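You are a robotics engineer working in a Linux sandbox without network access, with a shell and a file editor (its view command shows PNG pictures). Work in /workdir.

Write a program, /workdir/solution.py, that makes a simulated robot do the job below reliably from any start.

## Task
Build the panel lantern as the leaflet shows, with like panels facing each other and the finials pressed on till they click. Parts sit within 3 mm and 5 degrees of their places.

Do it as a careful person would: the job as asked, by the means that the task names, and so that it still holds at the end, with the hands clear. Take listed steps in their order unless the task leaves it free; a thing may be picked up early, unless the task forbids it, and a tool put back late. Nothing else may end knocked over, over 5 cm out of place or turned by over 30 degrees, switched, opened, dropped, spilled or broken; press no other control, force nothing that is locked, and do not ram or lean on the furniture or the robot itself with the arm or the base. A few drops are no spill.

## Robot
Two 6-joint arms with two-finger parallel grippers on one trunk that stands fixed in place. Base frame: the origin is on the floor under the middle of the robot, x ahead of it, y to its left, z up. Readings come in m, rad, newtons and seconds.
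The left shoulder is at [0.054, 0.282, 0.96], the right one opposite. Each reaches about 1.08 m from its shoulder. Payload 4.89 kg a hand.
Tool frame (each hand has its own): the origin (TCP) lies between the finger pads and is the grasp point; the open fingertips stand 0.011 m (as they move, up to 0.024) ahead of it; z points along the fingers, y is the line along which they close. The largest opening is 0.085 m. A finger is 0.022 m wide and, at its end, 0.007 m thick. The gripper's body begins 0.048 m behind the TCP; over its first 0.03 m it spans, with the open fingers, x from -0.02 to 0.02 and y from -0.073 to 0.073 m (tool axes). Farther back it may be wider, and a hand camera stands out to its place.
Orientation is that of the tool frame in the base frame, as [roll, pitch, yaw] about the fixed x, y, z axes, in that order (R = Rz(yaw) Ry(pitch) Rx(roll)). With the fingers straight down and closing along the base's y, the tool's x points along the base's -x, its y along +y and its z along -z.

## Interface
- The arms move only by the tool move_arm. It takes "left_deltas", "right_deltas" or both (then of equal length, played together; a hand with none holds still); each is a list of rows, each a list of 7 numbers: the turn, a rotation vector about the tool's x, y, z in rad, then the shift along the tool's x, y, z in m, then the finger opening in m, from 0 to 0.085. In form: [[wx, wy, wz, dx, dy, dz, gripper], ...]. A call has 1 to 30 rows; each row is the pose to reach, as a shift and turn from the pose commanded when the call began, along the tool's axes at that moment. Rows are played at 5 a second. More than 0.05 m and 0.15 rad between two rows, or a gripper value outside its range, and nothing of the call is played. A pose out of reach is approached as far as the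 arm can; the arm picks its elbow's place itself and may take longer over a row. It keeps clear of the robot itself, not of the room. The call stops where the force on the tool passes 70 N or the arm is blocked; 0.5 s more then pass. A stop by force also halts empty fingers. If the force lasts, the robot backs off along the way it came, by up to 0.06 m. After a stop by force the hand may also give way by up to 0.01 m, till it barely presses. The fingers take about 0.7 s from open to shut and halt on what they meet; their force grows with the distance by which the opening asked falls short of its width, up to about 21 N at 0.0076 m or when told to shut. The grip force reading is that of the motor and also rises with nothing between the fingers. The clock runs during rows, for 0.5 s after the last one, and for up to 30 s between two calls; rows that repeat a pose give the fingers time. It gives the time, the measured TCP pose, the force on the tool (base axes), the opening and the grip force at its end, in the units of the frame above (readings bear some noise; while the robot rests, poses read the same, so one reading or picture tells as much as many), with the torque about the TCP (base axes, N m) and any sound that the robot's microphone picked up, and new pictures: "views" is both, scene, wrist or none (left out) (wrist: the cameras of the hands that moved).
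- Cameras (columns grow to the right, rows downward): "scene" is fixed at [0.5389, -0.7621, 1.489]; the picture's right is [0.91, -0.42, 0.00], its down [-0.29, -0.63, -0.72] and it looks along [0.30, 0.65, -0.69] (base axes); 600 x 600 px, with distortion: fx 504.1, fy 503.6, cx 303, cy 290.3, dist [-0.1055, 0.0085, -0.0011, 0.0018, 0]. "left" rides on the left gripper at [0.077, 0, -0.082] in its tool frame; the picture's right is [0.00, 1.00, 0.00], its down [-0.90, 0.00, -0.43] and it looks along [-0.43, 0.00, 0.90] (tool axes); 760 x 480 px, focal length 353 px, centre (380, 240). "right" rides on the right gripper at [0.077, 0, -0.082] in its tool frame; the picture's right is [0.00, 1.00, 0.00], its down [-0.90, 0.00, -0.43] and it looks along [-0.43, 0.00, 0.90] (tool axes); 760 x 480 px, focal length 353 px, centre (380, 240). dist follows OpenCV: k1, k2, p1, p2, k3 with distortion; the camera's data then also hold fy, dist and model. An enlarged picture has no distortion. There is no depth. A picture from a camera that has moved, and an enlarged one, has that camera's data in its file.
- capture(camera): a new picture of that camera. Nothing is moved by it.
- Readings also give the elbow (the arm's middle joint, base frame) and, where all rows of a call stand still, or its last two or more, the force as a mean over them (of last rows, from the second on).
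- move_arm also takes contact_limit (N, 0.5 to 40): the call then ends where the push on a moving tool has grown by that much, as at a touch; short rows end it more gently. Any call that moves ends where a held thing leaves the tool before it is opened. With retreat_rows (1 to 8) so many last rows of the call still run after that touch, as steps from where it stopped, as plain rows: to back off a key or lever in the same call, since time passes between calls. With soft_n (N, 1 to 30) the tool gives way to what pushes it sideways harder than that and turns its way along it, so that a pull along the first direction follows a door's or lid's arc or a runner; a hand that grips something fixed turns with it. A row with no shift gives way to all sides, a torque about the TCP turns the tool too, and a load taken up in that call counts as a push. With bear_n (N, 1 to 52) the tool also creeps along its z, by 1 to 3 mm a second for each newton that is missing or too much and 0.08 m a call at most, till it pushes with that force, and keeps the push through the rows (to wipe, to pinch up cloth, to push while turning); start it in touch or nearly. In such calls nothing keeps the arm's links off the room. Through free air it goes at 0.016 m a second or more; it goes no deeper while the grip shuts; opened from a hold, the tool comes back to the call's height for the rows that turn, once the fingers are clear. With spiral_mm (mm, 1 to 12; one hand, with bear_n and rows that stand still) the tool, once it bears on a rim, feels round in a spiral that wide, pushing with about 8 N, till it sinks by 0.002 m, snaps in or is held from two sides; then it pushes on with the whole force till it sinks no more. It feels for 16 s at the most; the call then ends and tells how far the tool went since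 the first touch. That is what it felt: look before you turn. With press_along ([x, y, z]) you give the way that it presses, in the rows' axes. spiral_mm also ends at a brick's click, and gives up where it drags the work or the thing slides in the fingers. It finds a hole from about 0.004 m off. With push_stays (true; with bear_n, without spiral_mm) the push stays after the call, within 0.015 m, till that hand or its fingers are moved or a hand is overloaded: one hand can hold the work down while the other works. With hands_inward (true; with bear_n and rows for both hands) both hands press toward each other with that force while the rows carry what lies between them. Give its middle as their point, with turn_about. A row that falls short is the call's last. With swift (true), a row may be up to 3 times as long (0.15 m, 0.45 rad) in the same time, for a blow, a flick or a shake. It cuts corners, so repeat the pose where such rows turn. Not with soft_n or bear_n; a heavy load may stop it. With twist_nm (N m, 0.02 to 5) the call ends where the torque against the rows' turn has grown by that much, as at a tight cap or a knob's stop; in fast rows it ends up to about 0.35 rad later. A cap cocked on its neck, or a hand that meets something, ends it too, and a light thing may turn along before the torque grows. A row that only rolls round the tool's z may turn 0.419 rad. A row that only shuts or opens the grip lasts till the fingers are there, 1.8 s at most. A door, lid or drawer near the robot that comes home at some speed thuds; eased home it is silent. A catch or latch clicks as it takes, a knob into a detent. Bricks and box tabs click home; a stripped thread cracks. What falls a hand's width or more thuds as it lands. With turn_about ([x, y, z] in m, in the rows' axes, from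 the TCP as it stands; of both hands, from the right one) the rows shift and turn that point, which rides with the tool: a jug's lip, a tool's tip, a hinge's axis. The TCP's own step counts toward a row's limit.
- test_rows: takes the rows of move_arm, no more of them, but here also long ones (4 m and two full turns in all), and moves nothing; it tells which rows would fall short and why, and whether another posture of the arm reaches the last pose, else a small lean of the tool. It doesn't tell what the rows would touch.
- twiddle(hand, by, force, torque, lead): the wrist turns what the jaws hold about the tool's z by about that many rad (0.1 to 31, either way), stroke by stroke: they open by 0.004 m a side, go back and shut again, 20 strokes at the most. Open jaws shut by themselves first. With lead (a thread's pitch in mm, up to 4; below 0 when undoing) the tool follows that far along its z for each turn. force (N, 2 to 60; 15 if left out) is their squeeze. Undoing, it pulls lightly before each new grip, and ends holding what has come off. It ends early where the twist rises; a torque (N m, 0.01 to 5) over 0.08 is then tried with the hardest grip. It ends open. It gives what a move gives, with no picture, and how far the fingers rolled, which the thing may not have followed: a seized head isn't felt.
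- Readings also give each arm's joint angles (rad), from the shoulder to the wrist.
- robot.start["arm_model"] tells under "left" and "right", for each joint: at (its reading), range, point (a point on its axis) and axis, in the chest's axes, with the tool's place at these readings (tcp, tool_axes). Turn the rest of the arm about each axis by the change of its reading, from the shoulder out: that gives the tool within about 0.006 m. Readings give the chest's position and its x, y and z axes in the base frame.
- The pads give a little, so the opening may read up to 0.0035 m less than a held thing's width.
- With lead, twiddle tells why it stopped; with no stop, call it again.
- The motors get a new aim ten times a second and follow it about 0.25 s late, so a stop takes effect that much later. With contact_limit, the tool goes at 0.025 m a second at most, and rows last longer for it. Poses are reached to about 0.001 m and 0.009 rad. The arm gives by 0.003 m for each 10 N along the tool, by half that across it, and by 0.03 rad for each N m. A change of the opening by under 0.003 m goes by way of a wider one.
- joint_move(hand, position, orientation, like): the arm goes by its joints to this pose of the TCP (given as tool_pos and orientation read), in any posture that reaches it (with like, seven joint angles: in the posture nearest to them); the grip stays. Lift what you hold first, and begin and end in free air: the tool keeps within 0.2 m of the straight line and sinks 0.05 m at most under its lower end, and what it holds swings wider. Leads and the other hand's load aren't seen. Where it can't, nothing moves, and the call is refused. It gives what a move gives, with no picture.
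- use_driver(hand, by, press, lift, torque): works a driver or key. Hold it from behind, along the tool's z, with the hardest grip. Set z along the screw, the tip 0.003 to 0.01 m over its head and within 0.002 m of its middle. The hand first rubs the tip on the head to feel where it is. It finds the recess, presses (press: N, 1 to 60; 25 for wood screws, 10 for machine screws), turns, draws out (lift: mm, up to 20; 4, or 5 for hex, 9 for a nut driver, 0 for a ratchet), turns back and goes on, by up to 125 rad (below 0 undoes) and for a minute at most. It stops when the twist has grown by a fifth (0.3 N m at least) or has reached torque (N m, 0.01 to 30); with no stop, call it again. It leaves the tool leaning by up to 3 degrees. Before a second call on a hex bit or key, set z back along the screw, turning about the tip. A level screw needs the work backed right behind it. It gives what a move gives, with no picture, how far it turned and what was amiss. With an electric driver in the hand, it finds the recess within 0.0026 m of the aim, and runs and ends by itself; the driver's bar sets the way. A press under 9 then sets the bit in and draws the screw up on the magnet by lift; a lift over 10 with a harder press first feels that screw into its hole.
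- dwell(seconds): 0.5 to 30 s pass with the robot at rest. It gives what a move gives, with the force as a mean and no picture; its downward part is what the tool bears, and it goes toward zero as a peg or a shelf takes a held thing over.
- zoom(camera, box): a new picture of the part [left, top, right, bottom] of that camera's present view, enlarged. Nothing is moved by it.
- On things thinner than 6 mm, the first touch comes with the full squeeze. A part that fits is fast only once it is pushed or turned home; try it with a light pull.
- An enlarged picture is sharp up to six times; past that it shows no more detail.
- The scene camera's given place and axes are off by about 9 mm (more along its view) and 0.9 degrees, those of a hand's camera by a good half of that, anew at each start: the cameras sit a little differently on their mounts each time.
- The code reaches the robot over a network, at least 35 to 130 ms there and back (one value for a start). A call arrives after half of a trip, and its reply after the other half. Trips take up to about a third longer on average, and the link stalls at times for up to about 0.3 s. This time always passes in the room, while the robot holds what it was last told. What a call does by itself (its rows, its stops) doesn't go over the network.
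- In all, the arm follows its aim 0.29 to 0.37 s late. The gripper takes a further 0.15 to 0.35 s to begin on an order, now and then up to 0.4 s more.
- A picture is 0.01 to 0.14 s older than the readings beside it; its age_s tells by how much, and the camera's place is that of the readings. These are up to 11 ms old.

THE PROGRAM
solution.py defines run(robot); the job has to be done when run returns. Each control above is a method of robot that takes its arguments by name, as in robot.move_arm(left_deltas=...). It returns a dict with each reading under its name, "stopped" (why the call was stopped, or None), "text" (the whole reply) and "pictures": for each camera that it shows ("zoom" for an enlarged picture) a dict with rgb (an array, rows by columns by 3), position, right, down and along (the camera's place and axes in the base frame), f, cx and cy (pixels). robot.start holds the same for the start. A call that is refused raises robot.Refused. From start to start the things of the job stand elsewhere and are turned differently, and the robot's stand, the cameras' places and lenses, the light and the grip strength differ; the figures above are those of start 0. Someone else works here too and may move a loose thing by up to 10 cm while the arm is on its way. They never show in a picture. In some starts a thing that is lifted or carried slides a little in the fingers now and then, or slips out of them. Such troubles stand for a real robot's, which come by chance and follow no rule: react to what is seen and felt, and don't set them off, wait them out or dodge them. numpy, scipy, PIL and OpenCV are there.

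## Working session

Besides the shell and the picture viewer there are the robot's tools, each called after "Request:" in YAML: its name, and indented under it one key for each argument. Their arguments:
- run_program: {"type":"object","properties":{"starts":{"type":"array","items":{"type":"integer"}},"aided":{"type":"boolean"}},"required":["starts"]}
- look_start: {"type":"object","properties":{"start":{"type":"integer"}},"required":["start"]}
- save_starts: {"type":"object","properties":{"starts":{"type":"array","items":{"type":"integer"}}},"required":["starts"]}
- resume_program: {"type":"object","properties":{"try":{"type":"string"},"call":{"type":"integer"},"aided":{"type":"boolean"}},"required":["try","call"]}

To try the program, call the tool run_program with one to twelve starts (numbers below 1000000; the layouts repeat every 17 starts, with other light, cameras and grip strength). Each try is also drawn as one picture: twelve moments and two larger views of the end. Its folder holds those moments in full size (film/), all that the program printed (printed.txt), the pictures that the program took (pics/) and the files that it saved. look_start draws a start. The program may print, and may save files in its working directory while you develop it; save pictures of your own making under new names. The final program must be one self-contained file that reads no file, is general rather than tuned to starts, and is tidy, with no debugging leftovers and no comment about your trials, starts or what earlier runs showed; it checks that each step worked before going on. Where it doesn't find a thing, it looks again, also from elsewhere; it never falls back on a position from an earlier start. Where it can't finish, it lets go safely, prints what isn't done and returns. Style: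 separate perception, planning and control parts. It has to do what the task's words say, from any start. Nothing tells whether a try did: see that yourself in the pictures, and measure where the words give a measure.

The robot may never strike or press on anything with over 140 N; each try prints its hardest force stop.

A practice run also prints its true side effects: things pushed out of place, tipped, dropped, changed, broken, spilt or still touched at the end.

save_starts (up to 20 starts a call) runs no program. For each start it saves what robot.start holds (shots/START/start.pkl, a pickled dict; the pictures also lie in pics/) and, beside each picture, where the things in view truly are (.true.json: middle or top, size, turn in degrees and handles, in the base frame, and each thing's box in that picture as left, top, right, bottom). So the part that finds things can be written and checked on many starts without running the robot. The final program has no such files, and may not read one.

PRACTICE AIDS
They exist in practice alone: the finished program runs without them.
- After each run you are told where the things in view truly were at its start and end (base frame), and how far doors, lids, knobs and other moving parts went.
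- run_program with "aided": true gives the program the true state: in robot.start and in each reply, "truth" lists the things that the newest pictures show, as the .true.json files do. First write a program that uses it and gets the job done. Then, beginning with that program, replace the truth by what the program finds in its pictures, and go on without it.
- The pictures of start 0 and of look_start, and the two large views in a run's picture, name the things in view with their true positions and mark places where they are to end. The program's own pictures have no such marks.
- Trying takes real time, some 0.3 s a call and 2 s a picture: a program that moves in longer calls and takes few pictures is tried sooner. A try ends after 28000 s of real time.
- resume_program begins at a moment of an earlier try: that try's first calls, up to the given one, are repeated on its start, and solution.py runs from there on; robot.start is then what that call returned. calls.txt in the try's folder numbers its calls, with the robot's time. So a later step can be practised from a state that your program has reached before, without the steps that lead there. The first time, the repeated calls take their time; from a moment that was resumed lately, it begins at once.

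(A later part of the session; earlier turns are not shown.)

```bash
cd /workdir/work; cat src/f2_hands.py src/e2_paths.py
```

```text
# ======================================================================================
# Control: both arms in the scene
# ======================================================================================

ARM_MARGIN = 0.015  # extra room that is kept between the arms
ENTRY_FORCE, DRAG_FORCE, SEATING_FORCE = 2, 3, 5  # newtons
MEASURES, PLUNGES = 5, 7  # how often a load is measured at its place, and tried after each time


class Hands:
    """Moving about, looking, taking and setting down."""

    def __init__(self, robot, scene):
        self.scene, ear = scene, Ear()
        self.arms = {side: Arm(robot, side, ear) for side in SIDES}

    def other(self, arm):
        return next(other for other in self.arms.values() if other is not arm)

    def nearer(self, point):
        return self.arms['left' if point[1] > 0 else 'right']

    def look(self, arm, points=None):
        return arm.look(points, join(arm.bulk(), self.other(arm).bulk()))

    def both_views(self, points):
        return [self.look(arm, points) for arm in self.arms.values()]

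    def route(self, arm, goal, beyond=()):
        """A way to the goal, if there is one and the other arm leaves it and the poses beyond it free."""
        other = grown(self.other(arm).bulk(), ARM_MARGIN)
        if clearance(arm_boxes(arm.side, np.array([goal, *beyond]), arm.hand, arm.load_boxes), other).min() < 0.005:
            return None
        obstacles = join(self.scene.obstacles(arm.load), other)
        return plan_route(arm.side, arm.aim, goal, arm.hand, arm.load_boxes, obstacles)

    def park(self, arm):
        """Takes an arm out of the way. Returns whether it has moved there."""
        route = distance_between(arm.pose, HOMES[arm.side]) > 0.02 and self.route(arm, HOMES[arm.side])
        return bool(route) and arm.swing_through(route)

    def travel(self, arm, goal, beyond=(), opening=None):
        """Takes the arm to the goal; the arms make room for each other if need be. Returns whether it got there."""
        if opening is not None and opening < arm.opening:
            arm.set_fingers(opening)
        route = self.route(arm, goal, beyond)
        for mover in (self.other(arm), arm, self.other(arm)):
            if not route and (mover is arm or not mover.load) and self.park(mover):
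                route = self.route(arm, goal, beyond)
        if not (route and arm.swing_through(route)):
            return False
        arm.set_fingers(arm.opening if opening is None else opening)
        return True

    def face(self, arm, points, distance, earlier=(), subject=None, ahead=(), steepness=0.35):
        """Takes the arm to a place with a good view of the points, across the earlier lines of sight and
        clear of the poses that the other arm has ahead of it. Returns whether it found one."""
        other = self.other(arm)
        obstacles = join(self.scene.obstacles(), grown(other.bulk(*ahead), ARM_MARGIN))
        blockers = join(self.scene.things(subject), other.bulk())
        poses = plan_views(arm.side, arm.aim, points, distance, earlier, obstacles, blockers, steepness)
        return any(self.travel(arm, pose, opening=WIDE_OPEN) for pose in poses[:5])

    def views_of(self, points, distance, count, subject=None, steepness=0.6, enlarged=True):
        """Views of the points from so many sides."""
        middle, views = points.mean(0), []
        for _ in range(count):
            earlier = [unit(middle - view.eye) for view in views]
            for arm in (self.nearer(middle), self.other(self.nearer(middle))):
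                if self.face(arm, points, distance, earlier, subject, steepness=steepness):
                    views.append(self.look(arm, points if enlarged else None))
                    break
        return views

    def take(self, transfer):
        """Goes to the part, has a last look at it and grips it."""
        arm, part = self.arms[transfer.side], transfer.part
        beyond = [transfer.pick, transfer.lifted]
        if not self.travel(arm, transfer.approach(), beyond, transfer.how.opening):
            raise Mishap(f'there is no way to the {part.shape.name}')
        found = refit(part, [self.look(arm, part.points)], self.scene, (0.0007, 0.0007, 0.0003), 0.5)
        if found.refuted:
            raise Mishap(f'the {part.shape.name} is not where it was')
        goal, near = transfer.pick, transfer.approach(0.6)
        arrived = arm.play([*between(arm.aim, near, 0.005), *between(near, goal, 0.004)], contact_limit=4)
        if not arrived and distance_between(arm.pose, goal) > 0.003:
            raise Mishap(f'the hand met something on its way to the {part.shape.name}')
        arm.grasp(part, transfer.grip, goal, 0.005 + 0.02 * abs(transfer.pitch[1, 2]))

    def lift(self, transfer):
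        arm, part = self.arms[transfer.side], transfer.part
        part.fast = False
        if not arm.move(moved(arm.aim, transfer.lift * UP), 0.004, contact_limit=10):
            raise Mishap(f'the {part.shape.name} does not come free')

    def drag(self, side, touch, by):
        """Presses the shut fingertips on a part and draws it along. Returns whether the hand got there."""
        arm = self.arms[side]
        if not self.travel(arm, withdrawn(touch), [touch, moved(touch, by)], 0.0):
            return False
        if arm.move(moved(touch, 0.016 * UP), 0.005, contact_limit=ENTRY_FORCE):
            arm.move(moved(touch, -0.008 * UP), 0.0015, contact_limit=ENTRY_FORCE)
            arm.move(moved(arm.aim, by), 0.005, bear_n=DRAG_FORCE, press_along=(-arm.aim[2, :3]).tolist())
        arm.move(withdrawn(arm.aim), 0.008)
        return True

    def measure(self, arm, place):
        """Finds the load in the fingers, and what it is to be set on, in the same two pictures. The load may
        have slid downward, as the hand is now or as it was at the grasp. Returns whether the posts stand."""
        part = arm.load
        views = self.both_views(np.vstack([part.points, place.points]))
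        supports = refit_supports(place.supports, views, self.scene)
        now, then = (arm.pose[:3, :3] @ unit(pose[2, :3] * [-1, 0, -1]) for pose in (arm.pose, arm.grasped_at))
        ways = [now, then] if angle_between(now, then) > 20 else [now]
        slides = [length * way for way in ways for length in (0.002, 0.01, 0.018, 0.026)]
        if refit(part, views, self.scene, (0.0013, 0.0005, 0.0013), (0.7, 1.5, 1), arm.pose, 0.35, slides).score < 0.45:
            refit(part, views, self.scene, (0.003, 0.001, 0.003), (1.5, 5, 1.5), arm.pose, 0.45, slides)
        arm.grip = np.linalg.solve(part.pose, arm.pose)
        return place.clicks or not any(found.doubtful for found in supports[1:])

    def insert(self, transfer):
        """Carries the load to its place and feels it in, until it is as deep as it has to be."""
        arm, place, part = self.arms[transfer.side], transfer.place, transfer.part
        helper, tools = self.other(arm), transfer.track @ arm.grip
        ahead = [*tools, withdrawn(tools[-1], rise=transfer.how.rise)]
        if not self.travel(arm, tools[0], ahead):
            raise Mishap(f'there is no way to the place of the {part.shape.name}')
        points = np.vstack([place.points, *[part.middle] * 4])
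        sights = [UP, part.pose[:3, 0]] if part.shape in PANELS else [unit(points.mean(0) - arm.eye)]
        for _ in range(MEASURES):
            self.face(helper, points, 0.22, sights, part, ahead)
            sights.append(unit(points.mean(0) - helper.eye))
            if not self.measure(arm, place):
                raise Mishap('a post is not where it was')
            if not transfer.adapt(arm.grip):
                raise Mishap(f'the {part.shape.name} has slid so that its place is out of reach')
            track = transfer.track
            for pose in track[:2]:
                arm.move(pose @ arm.grip)
            engaged = self.feel_in(arm, track) and self.in_grooves(arm, transfer)
            if (engaged and self.send_home(arm, transfer)) or part.fast:
                return
            arm.rise(track)
        raise Mishap(f'the {part.shape.name} does not go in')

    def feel_in(self, arm, track):
        """Lowers the load lightly, at one point after another round the mouth, until it engages.
        Gives up at once where it meets something too high up: then it is not where it was measured."""
        search = Search()
        for _ in range(PLUNGES):
            _, _, mouth, engaged, _ = moved(track, search.offset)
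            arm.lower(ENTRY_FORCE, (moved(mouth, 0.003 * UP), 0.003), (moved(mouth, -0.003 * UP), 0.001))
            tried = (arm.load.pose - mouth)[:3, 3] + search.offset
            if tried[2] < -0.0012 and self.engage(arm, mouth, engaged):
                return True
            if tried[2] > 0.004 or arm.load.fast:
                break
            search.rule_out(tried)
            arm.rise([moved(mouth, max(0.003, tried[2] + 0.003) * UP), mouth, engaged])
        return False

    def engage(self, arm, mouth, engaged):
        """Lowers a load that has found the mouth, and returns whether it got deep enough. A panel that rubs when
        it is well in gets a second push, since drawing it back may take a post along."""
        left = arm.lower(ENTRY_FORCE + 1, (engaged, 0.0015))
        if left >= 0.0015 and arm.load.shape in PANELS and (mouth - arm.load.pose)[2, 3] > 0.01:
            left = arm.lower(ENTRY_FORCE + 1, (engaged, 0.0015))
        return left < 0.0015

    def in_grooves(self, arm, transfer):
        """Checks on an engaged panel: one that has missed a groove pushes its posts apart."""
        place = transfer.place
        if not (place.shape in PANELS and place.posts):
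            return True
        span, upright = np.linalg.norm(np.subtract(*place.tops)), [post.pose for post in place.posts]
        for post in place.posts:
            post.pose = place.leaning(transfer.style[1], place.home) @ post.pose
        standing = self.measure(arm, place)
        spread = np.linalg.norm(np.subtract(*place.tops)) - span
        for post, pose in zip(place.posts, upright):
            post.pose = pose
        return standing and spread < 0.002

    def send_home(self, arm, transfer):
        """Takes an engaged load down the rest of its way. Returns whether it got there. A panel is steered
        toward the feet of its posts, but by too little to draw it out of a groove."""
        place, part = transfer.place, arm.load
        *_, engaged, end = transfer.track
        miss, steering = (part.pose - engaged)[:3, 3] * [1, 1, 0], 0.0015 * (part.shape in PANELS)
        end = moved(end, miss - np.clip(miss, -steering, steering))
        if transfer.style[0]:
            return arm.lower(SEATING_FORCE, (end, 0.004)) < 0.004
        if (part.pose - end)[2, 3] > 0.008 and arm.lower(SEATING_FORCE, (moved(end, 0.004 * UP), 0.004)) > 0.004:
            return False
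        if place.clicks:
            arm.press_on(end @ arm.grip)
        else:
            arm.lower(ENTRY_FORCE + 1, (moved(end, -0.004 * UP), 0.001))
        return (part.pose - end)[2, 3] < max(0.004, 0.07 * place.depth)

    def put_down(self, transfer, places):
        """Sets the load down in the first of the places that the present grip allows, and returns that.
        Failing this, it lowers the load until it rests on something."""
        arm, part = self.arms[transfer.side], transfer.part
        obstacles, held = self.scene.obstacles(part), [replace(transfer, grip=arm.grip)]
        options = (option for place in places for option in plan_transfers(held, place, obstacles))
        for option in itertools.islice(options, 2):
            with contextlib.suppress(Mishap):
                if arm.load:
                    self.insert(option)
                    return option.place
        if arm.load:
            arm.lower(ENTRY_FORCE, (moved(part.pose, -0.25 * UP), 0.004))
        return None


# ======================================================================================
# Planning: ways through the air, and places to look from
# ======================================================================================

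HOMES = {side: shift(0.46, 0.45 * sign, 1.12) @ FINGERS_DOWN for side, sign in SIDES.items()}
TRAVEL_MARGIN = 0.018
EXITS = ((0.04, 0), (0.08, 0.015), (0.13, 0.01), (0.13, 0.05), (0.2, 0.08), (0.06, 0.08), (0.16, 0.2))
DETOURS = ((0.15, 0.05), (0.25, 0.1), (0.3, 0.25))


def distance_between(a, b):
    """A length for the way between poses, in which turns count as they do for the hand's body."""
    cosine = (np.sum(a[..., :3, :3] * b[..., :3, :3], axis=(-1, -2)) - 1) / 2
    return np.linalg.norm((a - b)[..., :3, 3], axis=-1) + 0.15 * np.arccos(np.clip(cosine, -1, 1))


def swing(side, start, goal, shares):
    """The tool poses at these shares of an even move of the joints."""
    first, last = joints_for(side, np.array([start, goal]))[0]
    return posture(side, first + np.outer(shares, last - first))[0]


def swing_rows(side, start, goal):
    """The poses of a move of the joints that starts and ends gently and keeps the limits of a row."""
    for count in itertools.count(2):
        speeds = np.minimum(3, np.minimum(np.arange(count) + 1, count - np.arange(count)))
        poses = swing(side, start, goal, np.r_[0, np.cumsum(speeds) / speeds.sum()])
        steps = np.linalg.norm(difference(poses[:-1], poses[1:]).reshape(-1, 2, 3), axis=2)
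        if (steps.max(0) < (0.046, 0.14)).all():
            return [*poses[1:-1], goal]


def raised(side, pose, steps):
    """Those poses in reach that lie above this one and toward the shoulder, by pairs of lengths."""
    back = unit((SHOULDER_POINT * [1, SIDES[side], 1] - pose[:3, 3]) * [1, 1, 0])
    vias = [moved(pose, up * UP + far * back) for up, far in steps]
    return [via for via in vias if joints_for(side, via)[1] > LEAST_REACH]


def plan_route(side, start, goal, hand, load, obstacles):
    """The poses through which the arm swings to the goal, or None."""
    ends = np.array([start, goal])
    end_gaps = clearance(arm_boxes(side, ends, hand, load), obstacles)

    def passable(a, b):
        poses = swing(side, a, b, np.linspace(0, 1, 2 + int(distance_between(a, b) / 0.015)))
        allowed = np.minimum(end_gaps, 0.8 * end_gaps) - 0.0015 + 0.1 * distance_between(ends, poses[:, None])
        gaps = clearance(arm_boxes(side, poses, hand, load), obstacles, TRAVEL_MARGIN)
        return (gaps >= np.minimum(allowed.min(1), TRAVEL_MARGIN)).all()

    def exits(pose):
        vias = raised(side, pose, EXITS) + raised(side, pose @ shift(z=-0.1), [(0, 0)])
        return [pose] + [via for via in vias if passable(pose, via)]

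    def stops(*poses):
        return [pose for pose in poses if pose is not start and pose is not goal] + [goal]

    if joints_for(side, goal)[1] < LEAST_REACH / 2:
        return None
    if passable(start, goal):
        return [goal]
    outs, intos = exits(start), exits(goal)
    pairs = sorted(itertools.product(outs, intos), key=lambda pair: distance_between(
        np.array([start, *pair]), np.array([*pair, goal])).sum())
    for out, into in pairs:
        if passable(out, into):
            return stops(out, into)
    for middle in swing(side, start, goal, [0.5, 0.3, 0.7]):
        for via in raised(side, middle, DETOURS):
            out = next((pose for pose in outs if passable(pose, via)), None)
            into = None if out is None else next((pose for pose in intos if passable(via, pose)), None)
            if into is not None:
                return stops(out, via, into)
    return None


def has_route(transfer, obstacles):
    hand, load = whole_hand(transfer.how.width), carried(transfer.part.shape.boxes, np.linalg.inv(transfer.grip))
    return bool(plan_route(transfer.side, transfer.lifted, transfer.track[0] @ transfer.grip, hand, load, obstacles))


SIGHT = CAMERA_MOUNT[:3, :3] @ unit(np.array([0, -0.13, 1]))  # a line of sight that the fingers leave free
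LOOK_TURNS = np.array([turn(UP, heading) @ turn(EY, -tilt) @ FINGERS_DOWN @ turn(UP, roll)
                       for heading in range(-120, 121, 20) for tilt in (-15, 5, 22, 40, 55, 70)
                       for roll in (0, -50, 50, -95, 95, -140, 140)])


def plan_views(side, now, points, distance, earlier, obstacles, blockers, steepness):
    """Tool poses from which the camera sees the points, the best first. They are about that far off,
    at least that steep, and across the earlier lines of sight."""
    hand = whole_hand(WIDE_OPEN)
    ranges = np.repeat([distance, 1.35 * distance], len(LOOK_TURNS))
    turns = np.tile(LOOK_TURNS, (2, 1, 1))
    sights = turns[:, :3, :3] @ SIGHT
    eyes = points.mean(0) - ranges[:, None] * sights
    poses = moved(turns, eyes - turns[:, :3, :3] @ CAMERA_MOUNT[:3, 3])
    joints, slack = joints_for(side, poses)
    costs = reach_cost(slack - 0.01) / 2 + ranges / distance + 0.1 * abs(joints - joints_for(side, now)[0]).sum(1)
    costs[-sights[:, 2] < steepness] = np.inf
    for sight in earlier:
        costs += 2.5 * (sights @ sight) ** 4
    best = np.argsort(costs)[:min(250, np.isfinite(costs).sum())]
    best = best[clearance(arm_boxes(side, poses[best], hand), obstacles, 0.022) > 0.02]
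    for k in best:
        local = apply(np.linalg.inv(poses[k] @ CAMERA_MOUNT), points)
        outside = (abs(local[:, :2]) > local[:, 2:] * (1.0, 0.64)).any(1)
        costs[k] += 4 * np.mean(outside | hidden(eyes[k], points, join(blockers, carried(hand, poses[k]))))
    return poses[best[np.argsort(costs[best])]]


class Search:
    """Chooses where to try a part next, from where it has been tried in vain."""

    def __init__(self, spread=0.001, play=0.0006):
        self.play = play
        self.places = np.random.default_rng(0).standard_t(4, (400, 3)) * [spread, spread, 0]
        self.weights = np.ones(len(self.places))
        self.offset = np.zeros(3)

    def rule_out(self, offset):
        self.weights *= 1 - 0.9 * np.exp(-np.sum((self.places - offset)[:, :2] ** 2, 1) / self.play ** 2 / 2)
        nearness = np.exp(-np.sum((self.places - self.places[:, None]) ** 2, 2) / self.play ** 2 / 2)
        self.offset = self.places[np.argmax(nearness @ self.weights)]
```

```bash
cd /workdir/work; cat src/d1_views.py src/c2_scene.py src/f1_arm.py
```

```text
# ======================================================================================
# Perception: pictures, and fitting a shape's edges to them
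# ======================================================================================

TABLE_COLOUR, BOARD_COLOUR = np.array([165.0, 103.0, 88.0]), np.array([204.0, 200.0, 159.0])
GAMMA = 2.2
SLACK = 0.0004  # by which views of one edge may disagree
NEAR = 0.035  # anything closer to a camera is its own housing


class Camera:
    """What is learnt about a hand's camera: its colour balance, the error of its mount, and the
    offset that takes its arm's readings into the frame that both arms share."""

    def __init__(self):
        self.gain, self.error, self.offset = np.ones(3), np.eye(4), np.eye(4)

    def balance(self, rgb):
        """Scales the colours so that the red table top, and then the pale board, look as they are."""
        pixels = rgb[::3, ::3].reshape(-1, 3).astype(float)
        table = (pixels[:, 0] > 1.25 * pixels[:, 1:].max(1)) & (pixels[:, 0] > 0.4 * np.median(pixels))
        if table.sum() > 300:
            self.gain = TABLE_COLOUR / np.median(pixels[table], axis=0)
        greener, bluer, bright = tints(pixels * self.gain)
        board = (abs(greener) < 0.12) & (abs(bluer + 0.23) < 0.11) & (bright > 150)
        if board.sum() > 300:
            self.gain = BOARD_COLOUR / np.median(pixels[board], axis=0)


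class View:
    """A picture, with the boxes of the robot that may have been in front of things."""

    def __init__(self, picture, camera, robot_boxes):
        self.rgb, self.camera, self.robot_boxes = np.ascontiguousarray(picture['rgb'], np.uint8), camera, robot_boxes
        axes = np.column_stack([picture[name] for name in ('right', 'down', 'along')])
        self.given_pose = frame(picture['position'], Rotation.from_matrix(axes).as_matrix())
        self.focal, self.centre = picture['f'], np.array([picture['cx'], picture['cy']]) - 0.5

    @property
    def pose(self):
        return self.camera.offset @ self.given_pose @ self.camera.error

    @property
    def eye(self):
        return self.pose[:3, 3]

    def project(self, points, border=2):
        """Pixels, depths and whether the points are in the picture."""
        local = apply(np.linalg.inv(self.pose), points)
        pixels = self.centre + self.focal * local[..., :2] / np.maximum(local[..., 2:], 1e-3)
        inside = ((pixels > border) & (pixels < np.array(self.rgb.shape[1::-1]) - 1 - border)).all(-1)
        return pixels, local[..., 2], inside & (local[..., 2] > 0.02)

    def light(self, pixels):
        """Balanced linear light at a 2-d array of pixels. Blurred edges keep their place in it."""
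        table = (np.arange(256)[:, None, None] * self.camera.gain) ** GAMMA
        return cv2.remap(cv2.LUT(self.rgb, table.astype(np.float32)), pixels.astype(np.float32), None,
                         cv2.INTER_LINEAR, borderMode=cv2.BORDER_REPLICATE)

    def colours(self, pixels):
        return self.light(pixels) ** (1 / GAMMA)

    def covered(self, boxes):
        """A map of the pixels that may show the robot or one of the boxes."""
        mask = np.zeros(self.rgb.shape[:2], np.uint8)
        ends = corners(join(boxes, self.robot_boxes)).reshape(-1, 8, 1, 3)
        ahead = self.project(ends)[1][..., None] - NEAR
        cuts = np.clip(ahead / (ahead - ahead.swapaxes(1, 2) + 1e-12), 0, 1)
        outlines, depths, _ = self.project((ends + cuts * (ends.swapaxes(1, 2) - ends)).reshape(-1, 64, 3))
        for outline, in_front in zip(outlines, depths > 0.99 * NEAR):
            if in_front.any():
                cv2.fillConvexPoly(mask, cv2.convexHull(outline[in_front].astype(np.int32)), 1)
        return cv2.dilate(mask, np.ones((5, 5)))

    def ranges(self, boxes, cell=4):
        """A map of how far the view is free of the robot and the boxes."""
        height, width = self.rgb.shape[:2]
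        pixels = np.stack(np.meshgrid(np.arange(0, width, cell), np.arange(0, height, cell)), -1) + (cell - 1) / 2
        rays = unit(np.insert(pixels - self.centre, 2, self.focal, axis=2)) @ self.pose[:3, :3].T
        eye, boxes = self.eye, join(boxes, self.robot_boxes)
        coarse = np.float32([np.minimum(first_hits(eye, row, boxes), 2) for row in rays])
        return cv2.resize(coarse, (width, height), interpolation=cv2.INTER_NEAREST)

    def uncovered(self, points, boxes):
        """The points' pixels, and whether these are in the picture and show none of the boxes."""
        pixels, _, inside = self.project(points)
        mask = cv2.remap(self.covered(boxes), pixels.astype(np.float32), None, cv2.INTER_NEAREST)
        return pixels, inside & (mask == 0)


def tints(colours):
    """Log ratios of green to red and of blue to green, and the brightness."""
    red, green, blue = np.moveaxis(colours + 4, -1, 0)
    return np.log(green / red), np.log(blue / green), colours.max(-1)


def likeness(colours, hue):
    """How well colours match the material, from 0 to 1."""
    greener, bluer, bright = tints(colours)
    if hue == WHITE:
        return ramp(bluer, -0.19, -0.11) * ramp(abs(greener - 0.04), 0.2, 0.12) * ramp(bright, 60, 100)
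    if hue == GOLD:
        return ramp(bluer, -0.5, -0.8) * ramp(greener, -0.55, -0.4)
    if hue == BLUE:
        return ramp(greener, 0.2, 0.5)
    if hue == RED:
        return ramp(greener, -0.3, -0.6) * ramp(bluer, 0.05, 0.25)
    if hue == BROWN:
        return ramp(greener, -0.1, -0.17) * ramp(greener - bluer, 0.05, 0.13) * ramp(bluer, -0.85, -0.7)
    if hue == DARK:
        return ramp(greener, -0.1, -0.17) * ramp(abs(greener - bluer + 0.02), 0.17, 0.09) * ramp(bluer, -0.12, -0.18)
    return ramp(abs(greener + 0.03), 0.16, 0.09) * ramp(abs(bluer + 0.28), 0.18, 0.11)


@dataclass
class Trace:
    """Edge points of a shape in pictures, each with the picture's edges across it."""
    slopes: np.ndarray  # pixels across the edge for each unit of the six pose parameters
    offsets: np.ndarray  # where the picture's edges lie, in pixels
    strengths: np.ndarray  # how well each of them suits, from 0 to 1
    blur: np.ndarray  # pixels within which a well fitted edge lies
    outer: np.ndarray

    def support(self, steps, widths):
        """The support of each edge point by each of its picture edges, after steps of the pose."""
        miss = (steps @ self.slopes.T)[..., None] - self.offsets
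        return self.strengths * np.exp(-0.5 * (miss / widths[:, None]) ** 2)


def trace(shape, pose, view, obstacles, pivot, sigma, share, peaks=6):
    """Looks across the shape's visible edges, as far as this share of the pose's uncertainty asks for."""
    points, normals, hues, outer = shape.outline(apply(np.linalg.inv(pose), view.eye))
    points, normals = apply(pose, points), normals @ pose[:3, :3].T
    pixels, depths, inside = view.project(points, 4)
    blockers = join(obstacles, view.robot_boxes, carried(shape.boxes, pose))
    seen = np.flatnonzero(inside)
    seen = seen[~hidden(view.eye, points[seen], blockers)]
    if len(seen) < 5:
        return None
    points, normals, hues, outer, pixels, depths = (a[seen] for a in (points, normals, hues, outer, pixels, depths))
    flat = normals @ view.pose[:3, :2]
    across, scale = unit(flat), view.focal / depths
    rate = normals * (scale / np.linalg.norm(flat, axis=1))[:, None]
    slopes = np.c_[rate @ pivot[:3, :3], np.cross(points - pivot[:3, 3], rate) @ pivot[:3, :3]] * sigma

    reach = 3 * share * np.linalg.norm(slopes, axis=1) + 3
    half = int(min(reach.max(), 90)) + 4
    scan = np.arange(-half, half + 1)
    line = pixels[:, None] + scan[:, None] * across[:, None]
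    along = (across[:, ::-1] * [1, -1] * np.clip(0.0004 * scale, 0.5, 1.5)[:, None])[:, None]
    light = view.light(np.vstack([line + k * along for k in range(-2, 3)])).reshape(5, *line.shape[:2], 3).mean(0)
    colours = light ** (1 / GAMMA)
    gradient = np.linalg.norm(ndimage.gaussian_filter1d(light, 0.9, axis=1, order=1), axis=2)
    before, here, after = gradient[:, 3:-5], gradient[:, 4:-4], gradient[:, 5:-3]
    offsets = scan[4:-4] + 0.5 * (after - before) / np.maximum(2 * here - before - after, 1e-9)
    contrast = here / (GAMMA * (colours[:, 4:-4].mean(2) + 20) ** GAMMA)
    strengths = ramp(contrast, 0.008, 0.03) * (0.3 + 0.7 * contrast / (contrast + 0.05))
    strengths *= (here > before) & (here >= after) & (abs(scan[4:-4]) < reach[:, None])
    for hue in set(hues) - {PLAIN}:
        match = likeness(colours, hue)
        inner, beyond = np.maximum(match[:, :-8], match[:, 2:-6]), np.minimum(match[:, 8:], match[:, 6:-2])
        suits = np.where(outer[:, None], (0.2 + 0.8 * inner) * (1 - 0.6 * beyond), 0.15 + 0.35 * inner)
        strengths *= np.where(hues[:, None] == hue, suits, 1)
    best = np.argsort(-strengths, axis=1)[:, :peaks]
    return Trace(slopes, np.clip(np.take_along_axis(offsets, best, 1), -half, half),
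                 np.take_along_axis(strengths, best, 1), np.hypot(0.6, SLACK * scale), outer)


def align(edges, so_far, share, rng):
    """The step of the pose, in units of its uncertainty, that lays the edges best on the pictures."""
    spread = share * np.linalg.norm(edges.slopes, axis=1)
    steps = np.zeros((1, 6))
    if np.median(spread / edges.blur) > 1:
        trials = np.vstack([steps, share * rng.normal(size=(2500, 6)) * rng.uniform(0.5, 1.5, (2500, 1))])
        some = rng.permutation(len(spread))[:250]
        grid = np.linspace(-4, 4, 81) * spread[some, None]
        miss = (grid[..., None] - edges.offsets[some, None]) / np.hypot(0.3 * spread, edges.blur)[some, None, None]
        table = (edges.strengths[some, None] * np.exp(-0.5 * miss ** 2)).max(2)
        cells = np.clip(np.rint(trials @ edges.slopes[some].T * (10 / (spread[some] + 1e-9)) + 40), 0, 80)
        votes = table[np.arange(len(some)), cells.astype(int)].mean(1) - 0.004 * np.sum((trials + so_far) ** 2, 1)
        steps = np.vstack([steps, trials[np.argsort(-votes)[:15]]])
    for narrowing in (0.3, 0.3, 0.22, 0.16, 0.11, 0.08, 0.05, 0.03, 0, 0):
        widths = np.hypot(narrowing * spread, edges.blur)
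        weights = edges.support(steps, widths)
        weights = weights / (weights.sum(2, keepdims=True) + 0.2) / (4 * widths[:, None] ** 2)
        information = (edges.slopes.T * weights.sum(2)[:, None]) @ edges.slopes
        pull = (weights * edges.offsets).sum(2) @ edges.slopes - so_far
        steps = np.linalg.solve(information + np.eye(6), pull[..., None])[..., 0]
    votes = edges.support(steps, 1.3 * edges.blur).max(2).mean(1) - 0.004 * np.sum((steps + so_far) ** 2, 1)
    return steps[np.argmax(votes)], information[np.argmax(votes)]


@dataclass
class Fit:
    pose: np.ndarray
    score: float = 0.0  # share of the silhouette that the pictures bear out
    count: int = 0  # edge points in view
    information: np.ndarray = field(default_factory=lambda: np.zeros((6, 6)))  # in the pivot's axes

    @property
    def refuted(self):
        """Whether enough of the part would be in view to tell that it is not there."""
        return self.count > 25 and self.score < 0.3

    @property
    def doubtful(self):
        """The same for a post: it shows well where it stands, and other wood lends it some score where not."""
        return self.count > 25 and self.score < 0.52


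def fit(shape, guess, views, obstacles, metres, degrees, pivot=None):
    """Fits a shape to the views. The guess is uncertain by so many metres along, and degrees about,
    the axes of the pivot (the guess itself unless given)."""
    pivot = guess if pivot is None else pivot
    sigma = np.r_[np.multiply(metres, np.ones(3)), np.radians(degrees) * np.ones(3)]
    rng = np.random.default_rng(0)
    pose, so_far = guess, np.zeros(6)
    for share in (1, 0.3, 0.05):
        traces = (trace(shape, pose, view, obstacles, pivot, sigma, share) for view in views)
        traces = [vars(each).values() for each in traces if each]
        if not traces:
            return Fit(guess)
        edges = Trace(*map(np.concatenate, zip(*traces)))
        step, information = align(edges, so_far, share, rng)
        pose = pivot @ displacement(step * sigma) @ np.linalg.solve(pivot, pose)
        pivot, so_far = moved(pivot, pivot[:3, :3] @ (step * sigma)[:3]), so_far + step
    support = edges.support(step, 1.6 * edges.blur).max(1)
    score = np.average(support, weights=np.where(edges.outer, 1, 0.2))
    return Fit(pose, score, len(support), information / np.outer(sigma, sigma))


# ======================================================================================
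# The scene: what is known to stand where
# ======================================================================================

@dataclass(eq=False)
class Part:
    shape: Shape
    pose: np.ndarray
    astray: bool = False  # whether it has fallen, and lies by chance
    fast: bool = False  # whether it has clicked home

    @property
    def boxes(self):
        return carried(self.shape.boxes, self.pose)

    @property
    def middle(self):
        return apply(self.pose, UP * self.shape.height / 2)

    @property
    def points(self):
        """The corners of a box round the part, and its middle."""
        own = corners(self.shape.boxes)
        return np.vstack([apply(self.pose, corners(block(*zip(own.min(0), own.max(0))))), self.middle])


def set_on(shape, turned, floor):
    """The poses in which a part that is turned like this rests with its middle over points of the floor."""
    part = Part(shape, frame(axes=turned[:3, :3]))
    return moved(part.pose, floor - (*part.middle[:2], corners(part.boxes)[:, 2].min()))


class Scene:
    def __init__(self):
        self.site, self.base = None, Part(BASE, None)  # the board's frame; the base starts out in it
        self.parts = []
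        self.built = {}  # (shape, number of its place) -> part
        self.unexplored = block((0.55, 1.5), (-1, 1), (0.5, 0.96))  # space to keep out of till it is seen

    def lay_out(self, site, panels=(RED_PANEL,) * 4):
        """Puts the board at this site, with the base and the full racks on it."""
        self.site = self.base.pose = site
        plan = [(HOLDERS, np.eye(4)), *zip(panels, PANEL_RESTS), *((SLOT, rest) for rest in PANEL_RESTS),
                *((POST, rest) for rest in POST_RESTS)]
        self.parts = [self.base, *(Part(shape, site @ rest) for shape, rest in plan)]

    def loose(self, shape):
        return [part for part in self.parts if part.shape is shape and part not in self.built.values()]

    def things(self, *without):
        return join(*(part.boxes for part in self.parts if part not in without))

    def obstacles(self, *without):
        room = join() if self.site is None else carried(ROOM, self.site)
        return join(room, self.unexplored, self.things(*without))

    def floor(self, x, y):
        """The points on the base, the board or the table at these places of the board's plan."""
        on_base = np.maximum(abs(x), abs(y)) < 0.075
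        on_board = (x > BOARD_X[0]) & (x < BOARD_X[1]) & (abs(y) < BOARD_Y[1])
        return apply(self.site, np.stack([x, y, np.select([on_base, on_board], [0, BOARD_LEVEL], TABLE_LEVEL)], -1))

    def floor_under(self, part):
        return self.floor(*apply(np.linalg.inv(self.site), part.middle)[:2])


# ======================================================================================
# Control: one arm
# ======================================================================================

CLICK_PUSHES = ((3, 0), (6, 0), (12, 0.007))  # each a force in newtons, and how far a finial is raised before it


class Mishap(Exception):
    """Something did not go as planned."""


class Ear:
    """Puts the clicks and pops that are heard down to the part that was gripped last."""

    def __init__(self):
        self.part = None

    def listen(self, reply):
        sounds = re.findall(r'snap|click|pop', ' '.join(re.findall(r'heard.*', reply['text'])))
        if sounds and self.part:
            self.part.fast = sounds[-1] != 'pop'


class Arm:
    """An arm with its gripper and camera. Poses are given in the frame that both arms share."""

    def __init__(self, robot, side, ear):
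        self.robot, self.side, self.ear, self.camera = robot, side, ear, Camera()
        self.opening = WIDE_OPEN
        self.load = self.grip = None  # the part in the fingers, and the tool's pose in the part's frame
        self.grasped_at = None  # the tool's pose when it took the load
        self.note(robot.start)
        self.commanded = self.reading  # rows count from this pose, which no reading tells exactly
        self.plain_picture = robot.start['pictures'][side]

    def call(self, control, **arguments):
        try:
            reply = control(**arguments)
        except self.robot.Refused as refusal:
            raise Mishap(f'the robot refused: {refusal}') from refusal
        self.ear.listen(reply)
        return reply

    def note(self, reply):
        position, angles, force, self.width = (
            reply[f'{self.side}_{name}'] for name in ('tool_pos', 'orientation', 'wrist_force', 'gripper_width'))
        self.reading = frame(position, Rotation.from_euler('xyz', angles).as_matrix())
        self.force = np.linalg.norm(force)

    @property
    def pose(self):
        return self.camera.offset @ self.reading

    @property
    def aim(self):
        return self.camera.offset @ self.commanded

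    @property
    def eye(self):
        return (self.pose @ CAMERA_MOUNT)[:3, 3]

    @property
    def hand(self):
        return whole_hand(np.clip(self.width, 0, WIDE_OPEN))

    @property
    def load_boxes(self):
        return carried(self.load.shape.boxes, np.linalg.inv(self.grip)) if self.load else join()

    def bulk(self, *poses):
        """The arm's boxes where it is, and at these poses."""
        return join(*arm_boxes(self.side, np.array([self.pose, *poses]), self.hand))

    def play(self, poses, **options):
        """Runs through the poses, a row each. Returns whether the robot went all the way."""
        path = np.linalg.solve(self.camera.offset, np.array([self.aim, *poses, poses[-1]]))
        length, stopped = distance_between(path[:-1], path[1:]).sum(), None
        while len(path) > 1 and not stopped:
            steps = difference(path[0], path[1:31])
            count = 1 + np.cumprod(np.linalg.norm(np.diff(steps[:, 3:], axis=0), axis=1) < 0.148).sum()
            rows = np.c_[steps[:, 3:], steps[:, :3], np.full(len(steps), self.opening)][:count]
            reply = self.call(self.robot.move_arm, **{f'{self.side}_deltas': rows.tolist()}, views='none', **options)
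            self.note(reply)
            self.commanded, stopped = path[count], reply['stopped']
            if stopped:
                way = np.array([pose for a, b in zip(path, path[1:count + 1]) for pose in (a, *between(a, b, 0.0002))])
                self.commanded = way[np.argmin(distance_between(way, self.reading))]
            path = path[count:]
        self.follow_reading(length, 'measured one' in (stopped or '') or 'bear_n' in options)
        self.follow_load()
        return not stopped

    def follow_reading(self, length, anew):
        """After a free move the reading scatters about the commanded pose, and so tells a little of it.
        A turn that is too large for scatter shows that the commanded pose has drifted."""
        miss = difference(self.commanded, self.reading)
        if anew or (self.force < 2 and distance_between(self.commanded, self.reading) > 0.011):
            self.commanded = self.reading
        elif self.force < 2 and length > 0.002:
            hint = np.clip(miss, -0.003, 0.003) * np.repeat([0.4, 0.25 * (length > 0.1)], 3)
            drift = (miss - np.clip(miss, -0.0045, 0.0045)) * np.repeat([0, 1], 3)
            self.commanded = self.commanded @ displacement(hint + drift)

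    def follow_load(self):
        part = self.load
        if part:
            part.pose = self.pose @ np.linalg.inv(self.grip)
            if self.width < 0.5 * HANDLING[part.shape].width:
                self.load = None
                raise Mishap(f'the {part.shape.name} slipped out of the fingers')

    def move(self, goal, step=0.02, **options):
        return self.play(between(self.aim, goal, step), **options)

    def swing_through(self, route):
        """Returns whether the arm got there. One that is held up goes back the way it came."""
        stops = [self.aim, *route]
        poses = [self.aim, *(pose for a, b in zip(stops, stops[1:]) for pose in (*swing_rows(self.side, a, b), b))]
        if self.play(poses[1:-1]) and distance_between(self.pose, route[-1]) < 0.02:
            return True
        way_back = poses[max(np.argmin(distance_between(np.array(poses), self.pose)) - 1, 0)::-1]
        self.play(between(self.aim, way_back[0], 0.02) + way_back[1:])
        return False

    def set_fingers(self, opening):
        if opening != self.opening:
            self.opening = opening
            self.play([self.aim])

    def grasp(self, part, grip, planned, spare):
        """Shuts the fingers. They centre the part; in their own plane the hand's miss stays in the grip."""
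        self.ear.part = part
        self.set_fingers(0.0)
        width = HANDLING[part.shape].width
        if not max(width - 0.005, 0.5 * width) < self.width < width + spare:
            raise Mishap(f'the fingers closed to {1000 * self.width:.0f} mm on the {part.shape.name}')
        self.load, self.grasped_at = part, self.pose
        self.grip = grip @ displacement(difference(planned, self.pose) * [1, 0, 1, 0, 1, 0])

    def let_go(self, how):
        """Opens the fingers and draws the hand back."""
        self.load = None
        self.set_fingers(how.opening)
        self.move(withdrawn(self.aim, rise=how.rise), 0.008)

    def lower(self, force, *legs):
        """Takes the load along the legs, each a pose and the length of the steps to it, until it meets
        so much force. Returns its height over the last pose."""
        poses = [self.aim]
        for pose, step in legs:
            poses += between(poses[-1], pose @ self.grip, step)
        self.play(poses[1:], contact_limit=force)
        return (self.load.pose - legs[-1][0])[2, 3]

    def press_on(self, seated):
        """Pushes a finial that is on its pin past this tool pose, ever harder, till it clicks. It may catch at
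        any time and would then draw post and crown up with it, so it is eased only a little between pushes."""
        for force, ease in CLICK_PUSHES:
            if not self.load.fast:
                eased, pushed = moved(self.aim, ease * UP), moved(seated, -0.001 * (1 + force) * UP)
                self.play([*between(self.aim, eased, 0.002), *between(eased, pushed, 0.001)], contact_limit=force)

    def rise(self, track):
        """Raises the load along its track, to the first pose of that."""
        above = [pose for pose in track[:0:-1] if pose[2, 3] > self.load.pose[2, 3] + 0.002]
        stops = [self.aim, *(pose @ self.grip for pose in (*above, track[0]))]
        self.play([pose for a, b in zip(stops, stops[1:]) for pose in between(a, b, 0.006)])

    def look(self, points, robot_boxes):
        """A view that is enlarged round the points; all that the camera sees if there are none."""
        plain = self.plain_picture
        size = np.array(plain['rgb'].shape[1::-1])
        low, share = np.zeros(2), 1.0
        if points is not None:
            local = apply(np.linalg.inv(self.pose @ CAMERA_MOUNT @ self.camera.error), points)
            pixels = (plain['cx'], plain['cy']) + plain['f'] * local[:, :2] / np.maximum(local[:, 2:], 0.01)
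            pixels = np.clip(pixels, 0, size)
            share = np.clip(((np.ptp(pixels, axis=0) + 50) / size).max(), 0.2, 1)
            low = np.clip((pixels.min(0) + pixels.max(0) - share * size) / 2, 0, (1 - share) * size)
        reply = self.call(self.robot.zoom, camera=self.side, box=[round(v) for v in (*low, *(low + share * size))])
        return View(reply['pictures']['zoom'], self.camera, robot_boxes)
```

```bash
cd /workdir/work; cat src/d2_survey.py src/c1_robot.py; python3 ends.py '046*'
```

```text
# ======================================================================================
# Perception: finding the board, calibrating the cameras, finding loose parts
# ======================================================================================

def find_board(views, level=0.76, cell=0.004):
    """The board's rough frame, from matching its plan to a map of light wood; None if it isn't seen."""
    xs, ys = np.arange(0.3, 1.4, cell), np.arange(-0.9, 0.9, cell)
    points = np.stack([*np.meshgrid(xs, ys, indexing='ij'), np.full((len(xs), len(ys)), level)], -1)
    wood = np.zeros(points.shape[:2], np.float32)
    for view in views:
        pixels, _, inside = view.project(points)
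        colours = view.colours(pixels)
        wood += (inside & (colours.max(-1) > 60)) * (2 * likeness(colours, PALE) - 1)
    grid = np.stack(np.meshgrid(*(cell * np.arange(-n, n + 1) for n in (75, 125)), 0, indexing='ij'), -1)[:, :, 0]
    best, site = 0.35, None
    for heading in range(-30, 31, 2):
        x, y, _ = np.moveaxis(apply(turn(UP, -heading), grid), -1, 0)
        beyond = np.maximum(abs(x - np.mean(BOARD_X)) - np.ptp(BOARD_X) / 2, abs(y) - BOARD_Y[1])
        crown = np.maximum(abs(x - CROWN_REST[0, 3]), abs(y - CROWN_REST[1, 3]))
        plan = (beyond < 0) * 2.0 - (beyond < 0.04)
        plan[(np.maximum(abs(x), abs(y)) < 0.075) | ((crown < 0.075) & (crown > 0.042))] = -2
        plan[(y > 0.12) & (y < 0.35) & (beyond < 0)] = 0
        match = cv2.matchTemplate(np.clip(wood, -1, 1), plan.astype(np.float32), cv2.TM_CCORR) / abs(plan).sum()
        i, j = np.unravel_index(match.argmax(), match.shape)
        if match[i, j] > best:
            best, site = match[i, j], shift(xs[i + 75], ys[j + 125], level + 0.018) @ turn(UP, heading)
    return site


def calibrate(views, site, obstacles):
    """Corrects the cameras' mounts and the arms' offsets so that all views agree on the base and the
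    crown. Returns the poses of these two, or None if too few views bear them out."""
    cameras = list(dict.fromkeys(view.camera for view in views))
    sigma = np.r_[0.02, 0.02, 0.01, 0.001, 0.001, 0.05, 0.003, 0.003, 0.0003, 0.03,
                  np.tile(np.repeat([0.006, 0.012, 0.001, 0.001], 3), len(cameras))]

    def unpack(scaled):
        """Sets the cameras' corrections and gives the poses."""
        v = scaled * sigma
        for camera, (error, offset) in zip(cameras, v[10:].reshape(-1, 2, 6)):
            camera.error, camera.offset = displacement(error), site @ displacement(offset) @ np.linalg.inv(site)
        base = site @ displacement(v[:6])
        return {BASE: base, CROWN: base @ CROWN_REST @ displacement(np.r_[v[6:9], 0, 0, v[9]])}

    def misfits(scaled):
        poses = unpack(scaled)
        wanted = np.array([poses[shape] for _, shape, _, _ in sightings])
        misses = difference(np.array([view.pose @ seen for view, _, seen, _ in sightings]), wanted)
        return np.r_[scaled, np.einsum('nij,nj->ni', [root for *_, root in sightings], misses).ravel()]

    state = np.zeros(len(sigma))
    for metres, degrees in ((0.007, 1.0), (0.0015, 0.4)):
        sightings, poses = [], unpack(state)
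        for view, shape in itertools.product(views, (BASE, CROWN)):
            found = fit(shape, poses[shape], [view], carried(obstacles, poses[BASE]), metres, degrees)
            if found.score > 0.45 and found.count > 60:
                root = np.linalg.cholesky(found.information + 1e-3 * np.eye(6)).T
                sightings.append((view, shape, np.linalg.solve(view.pose, found.pose), root))
        if min(len({view for view, *_ in sightings if view.camera is camera}) for camera in cameras) < 2:
            return None
        state = least_squares(misfits, state, loss='soft_l1', max_nfev=30).x
    return unpack(state)


def find_leaflet(views, scene):
    """The leaflet, as the place behind the board where its sheet covers most white."""
    sheet = np.array([(0.59 * up, y, 0.81 * up) for up in (0.012, 0.05, 0.12) for y in (-0.195, 0, 0.195)])
    round_it = np.vstack([sheet[:3] - 0.025 * EX, sheet[3::3] - 0.03 * EY, sheet[5::3] + 0.03 * EY])
    rng = np.random.default_rng(0)
    best, spread = np.array([0.2, 0, 0]), np.array([0.08, 0.25, 0.25])
    for _ in range(4):
        trials = np.vstack([best, best + spread * rng.normal(size=(1500, 3))])
        poses = scene.site @ displacement(np.insert(trials, [2, 2, 2], [TABLE_LEVEL, 0, 0], axis=1))
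        points = np.vstack([sheet, round_it]) @ poses[:, :3, :3].swapaxes(1, 2) + poses[:, None, :3, 3]
        white = share_of(WHITE, points, views, scene.things())
        votes = white[:, :len(sheet)].mean(1) - white[:, len(sheet):].mean(1)
        best, spread = trials[votes.argmax()], 0.4 * spread
    if votes.max() < 0.2:
        return None
    found = fit(LEAFLET, poses[votes.argmax()], views, scene.things(), (0.01, 0.01, 0.001), (0.1, 0.1, 3))
    return Part(LEAFLET, found.pose)


def share_of(hue, points, views, known):
    """For a 2-d array of points, the share of the views that show this material there."""
    votes, seen = np.zeros((2, *points.shape[:2]))
    for view in views:
        pixels, free = view.uncovered(points, known)
        votes += free * likeness(view.colours(pixels), hue)
        seen += free
    return votes / (seen + 0.4)


def spots(shape, views, scene, cell=0.005):
    """Places on the table where there may be such a part, the likeliest first."""
    height, size = BULK[shape]
    floor = scene.floor(*np.meshgrid(np.arange(*TABLE_X, cell), np.arange(*TABLE_Y, cell)))
    share = share_of(shape.hue, floor + height * UP, views, scene.things())
    inner, outer = (ndimage.gaussian_filter(share, width * size / cell, mode='constant') for width in (0.3, 0.9))
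    blob = inner - 0.7 * outer
    peaks = (blob == ndimage.maximum_filter(blob, round(size / cell))) & (blob > 0.12)
    return floor[peaks][np.argsort(-blob[peaks])]


def rack_colours(views, scene):
    """The shapes of the panels in the rack: the two that look bluest are the blue ones."""
    face = np.array([(x, 0, z) for x in (-0.035, 0, 0.035) for z in (0.05, 0.08, 0.11)])
    blueness = []
    for panel in scene.loose(RED_PANEL):
        others = scene.things(panel)
        points = apply(panel.pose, face)[None]
        blueness.append(np.sum(share_of(BLUE, points, views, others) - share_of(RED, points, views, others)))
    return [BLUE_PANEL if rank >= 2 else RED_PANEL for rank in np.argsort(np.argsort(blueness))]


def resting(shape, plays, headings=(0,), toppled=()):
    """Ways in which a part comes to rest, upright or toppled by so many degrees: its pose on the floor,
    and how many degrees that may be off."""
    rests = [(turn(UP, heading) @ shift(z=0.0002 * play), (play, play, 15)) for play in plays for heading in headings]
    for tilt, heading in itertools.product(toppled, range(0, 180 if shape is CHIMNEY else 360, 45)):
        rests.append((set_on(shape, turn(UP, heading) @ turn(EY, tilt), np.zeros(3)), (4, 4, 15)))
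    return rests


# The height and the width of each loose part's bulk.
BULK = {DIFFUSER: (0.009, 0.08), CHIMNEY: (0.035, 0.045), CANDLE: (0.02, 0.035), FINIAL: (0.012, 0.016)}
RESTS = {DIFFUSER: resting(DIFFUSER, [8], (0, 30, 60)), CHIMNEY: resting(CHIMNEY, (1, 10), toppled=[90]),
         CANDLE: resting(CANDLE, (1, 14), toppled=[90]), FINIAL: resting(FINIAL, [1], toppled=[90])}
RESTS_AFTER_FALL = {**RESTS, CANDLE: resting(CANDLE, (1, 14), toppled=(90, 132))}
SURE = 0.5  # the least score of a fit that is believed


def identify(shape, spot, views, known, rests=RESTS):
    """The best fit of a part that rests near this point of the floor."""
    spread = 0.003 + 0.1 * BULK[shape][1]
    near = sorted((view for view in views if view.project(spot, 10)[2]),
                  key=lambda view: np.linalg.norm(view.eye - spot) / view.focal)[:4]
    best = Fit(None)
    for rest, degrees in rests[shape]:
        guess = Part(shape, moved(rest, spot))
        found = fit(shape, guess.pose, near, known, (spread, spread, 0.004), degrees, frame(guess.middle))
        if found.score > best.score + 0.02:
            best = found
        if best.score > 0.78:
            break
    return best


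def find_parts(shape, count, places, views, scene):
    """Adds up to so many parts of this shape to the scene, from these places. Returns the new parts."""
    found = []
    for spot in places:
        found.append(identify(shape, spot, views, scene.things()))
        if sum(result.score > 0.65 for result in found) == count:
            break
    parts = []
    for result in sorted(found, key=lambda result: -result.score):
        if result.score > SURE and len(parts) < count:
            part = Part(shape, result.pose)
            if all(np.linalg.norm(part.middle - other.middle) > 0.018 for other in scene.parts):
                parts.append(part)
                scene.parts.append(part)
    return parts


# By how much a part that others are set on may have shifted (m) and turned since it was last seen.
PLAY = {BASE: ((0.001, 0.001, 0.0006), (0.1, 0.1, 0.5)), POST: (0.0006, (0.8, 0.8, 3)), CROWN: (0.001, 0.5),
        SLOT: (0.001, (0.1, 0.1, 0.3))}


def refit(part, views, scene, metres, degrees, pivot=None, least=SURE, shifts=(0,), fewest=0):
    """Updates a part's pose from the views, if the fit has a high enough score and count, and returns the fit.
    A close fit is kept unless a looser one, which starts from one of the shifts, is clearly better."""
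    known, pivot = scene.things(part), frame(part.middle) if pivot is None else pivot
    best = fit(part.shape, part.pose, views, known, metres, degrees, pivot)
    bar = best.score + 0.05
    for by in shifts:
        found = fit(part.shape, moved(part.pose, by), views, known, np.multiply(metres, 2.5),
                    np.multiply(degrees, 2.5), moved(pivot, by))
        if found.score > bar and found.count > 0.5 * best.count:
            best, bar = found, found.score
    if best.score > least and best.count >= fewest:
        part.pose = best.pose
    return best


def refit_supports(parts, views, scene):
    """Once the posts stand, many views show a mere sliver of the base, which does not fix its place."""
    fewest = 90 if (POST, 3) in scene.built else 30
    return [refit(part, views, scene, *PLAY[part.shape], part.pose, least=0.35, fewest=fewest * (part is scene.base))
            for part in parts]


# ======================================================================================
# The robot's build: kinematics and bulk of an arm (the right one mirrors the left one)
# ======================================================================================

SIDES = {'left': 1, 'right': -1}
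SHOULDER_POINT = np.array([0.06, 0.42, 0.96])
UPPER_ARM, FOREARM, WRIST_OFFSET, WRIST_LINK, HAND_LENGTH = 0.425, 0.392, 0.134, 0.1, 0.242
JOINT_LOW = np.array([-2.9, -1.6, -0.1, -1.08, 0.14, -2.9])
JOINT_HIGH = np.array([2.9, 1.9, 2.6, 4.7, 2.9, 2.9])
WIDE_OPEN, FINGER_WIDTH = 0.085, 0.022
SLIDE = 0.018  # room that is left under a load, which may slide down in the fingers
FINGERS_DOWN = frame(axes=np.diag([-1.0, 1.0, -1.0]))
CAMERA_MOUNT = frame((0.077, 0, -0.082), np.array([[0, 1, 0], [-0.9025, 0, -0.4307], [-0.4307, 0, 0.9025]]).T)


def arm_plane(heading):
    out = np.stack([np.cos(heading), np.sin(heading), 0 * heading], -1)
    return out, np.cross(UP, out)


def joints_for(side, poses):
    """Joint angles (rad) for tool poses, and the length of reach left over (below 0: out of reach)."""
    mirror = np.array([1, SIDES[side], 1])
    x, z, tcp = (poses[..., :3, k] * mirror for k in (0, 2, 3))
    wrist = tcp - HAND_LENGTH * z - SHOULDER_POINT
    distance = np.maximum(np.hypot(wrist[..., 0], wrist[..., 1]), WRIST_OFFSET)
    heading = np.arctan2(wrist[..., 1], wrist[..., 0]) + np.arcsin(WRIST_OFFSET / distance)
    out, across = arm_plane(heading)
    link = unit(np.cross(z, across))
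    joint = wrist - WRIST_LINK * link
    ahead, height = np.sum(joint * out, -1), joint[..., 2]
    stretch = np.hypot(ahead, height)
    elbow = np.arccos(np.clip((stretch ** 2 - UPPER_ARM ** 2 - FOREARM ** 2) / (2 * UPPER_ARM * FOREARM), -1, 1))
    lift = np.arctan2(ahead, height) - np.arctan2(FOREARM * np.sin(elbow), UPPER_ARM + FOREARM * np.cos(elbow))
    joints = np.stack([-heading, lift, elbow, lift + elbow - np.arctan2(-link[..., 2], np.sum(link * out, -1)),
                       np.arccos(np.clip(-np.sum(z * across, -1), -1, 1)),
                       np.arctan2(np.sum(np.cross(link, x) * z, -1), -np.sum(link * x, -1))], -1)
    within = np.minimum(joints - JOINT_LOW, JOINT_HIGH - joints).min(-1)
    return joints, np.minimum(UPPER_ARM + FOREARM - stretch, 0.3 * within)


def posture(side, joints):
    """The tool poses for a stack of joint angles, and boxes round the links of the arm."""
    q = joints.T[..., None]
    mirror = np.array([1, SIDES[side], 1])
    out, across = arm_plane(-joints[:, 0])
    elbow = SHOULDER_POINT + UPPER_ARM * (np.sin(q[1]) * out + np.cos(q[1]) * UP)
    joint = elbow + FOREARM * (np.sin(q[1] + q[2]) * out + np.cos(q[1] + q[2]) * UP)
    link = np.cos(q[1] + q[2] - q[3]) * out - np.sin(q[1] + q[2] - q[3]) * UP
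    bend = joint - WRIST_OFFSET * across
    wrist = bend + WRIST_LINK * link
    z = -across * np.cos(q[4]) - np.cross(link, across) * np.sin(q[4])
    x = np.cross(z, link) * np.sin(q[5]) - link * np.cos(q[5])
    poses = np.tile(np.eye(4), (len(joints), 1, 1))
    poses[:, :3] = np.stack([x * mirror, np.cross(z * mirror, x * mirror), z * mirror,
                             (wrist + HAND_LENGTH * z) * mirror], -1)
    inward = WRIST_OFFSET * across
    links = np.stack([beams(SHOULDER_POINT - inward, elbow - inward, across, 0.13, 0.13),
                      beams(elbow + 0.055 * across, elbow - inward - 0.07 * across, link, 0.14, 0.14),
                      beams(elbow, joint, across, 0.1, 0.1),
                      beams(joint + 0.06 * across, bend, link, 0.085, 0.085),
                      beams(bend - 0.06 * link, wrist, across, 0.08, 0.08),
                      beams(wrist - 0.06 * z, wrist + 0.07 * z, link, 0.08, 0.08)], 1)
    links[:, :, :4] *= mirror
    return poses, links


def fingertips(opening):
    """How far the fingertips stand ahead of the tool's origin."""
    return 0.024 - 0.013 * (opening / WIDE_OPEN) ** 2


def finger_boxes(opening):
    """The outer halves of the fingers, in the tool's frame."""
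    tip, face, across = fingertips(opening), opening / 2, (-FINGER_WIDTH / 2, FINGER_WIDTH / 2)
    return join(*(block(across, (s * face, s * (face + thickness)), (tip - back, tip - front))
                  for s in (-1, 1) for thickness, front, back in ((0.007, 0, 0.037), (0.013, 0.007, 0.045))))


def hand_boxes(opening):
    """The rest of the gripper, and its camera."""
    tip, face = fingertips(opening), opening / 2
    boxes = [drum(0.039, -0.18, -0.085), block((-0.02, 0.02), (-0.04, 0.04), (-0.09, -0.051)),
             block((0.068, 0.102), (-0.02, 0.02), (-0.112, -0.078)),
             block((0.03, 0.08), (-0.01, 0.01), (-0.118, -0.094)),
             block((-0.058, -0.03), (-0.02, 0.02), (-0.118, -0.08))]
    for s in (-1, 1):
        root, knuckle = np.array([0, s * (face + 0.012), tip - 0.042]), np.array([0, s * (0.056 + 0.2 * face), -0.068])
        boxes += [beams(root, knuckle, EX, 0.028, 0.02)[None],
                  beams(root, np.array([0, s * 0.014, -0.07]), EX, 0.038, 0.012)[None],
                  block((-0.014, 0.014), (s * 0.03, knuckle[1] + s * 0.008), (-0.09, -0.06))]
    return join(*boxes)


def whole_hand(opening):
    return join(hand_boxes(opening), finger_boxes(opening))


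def arm_boxes(side, poses, hand, load=join()):
    """The arm's bulk at a stack of tool poses; the boxes of hand and load are in the tool's frame."""
    return np.concatenate([posture(side, joints_for(side, poses)[0])[1], carried(join(hand, load), poses),
                           carried(load, moved(poses, -SLIDE * UP))], 1)
```

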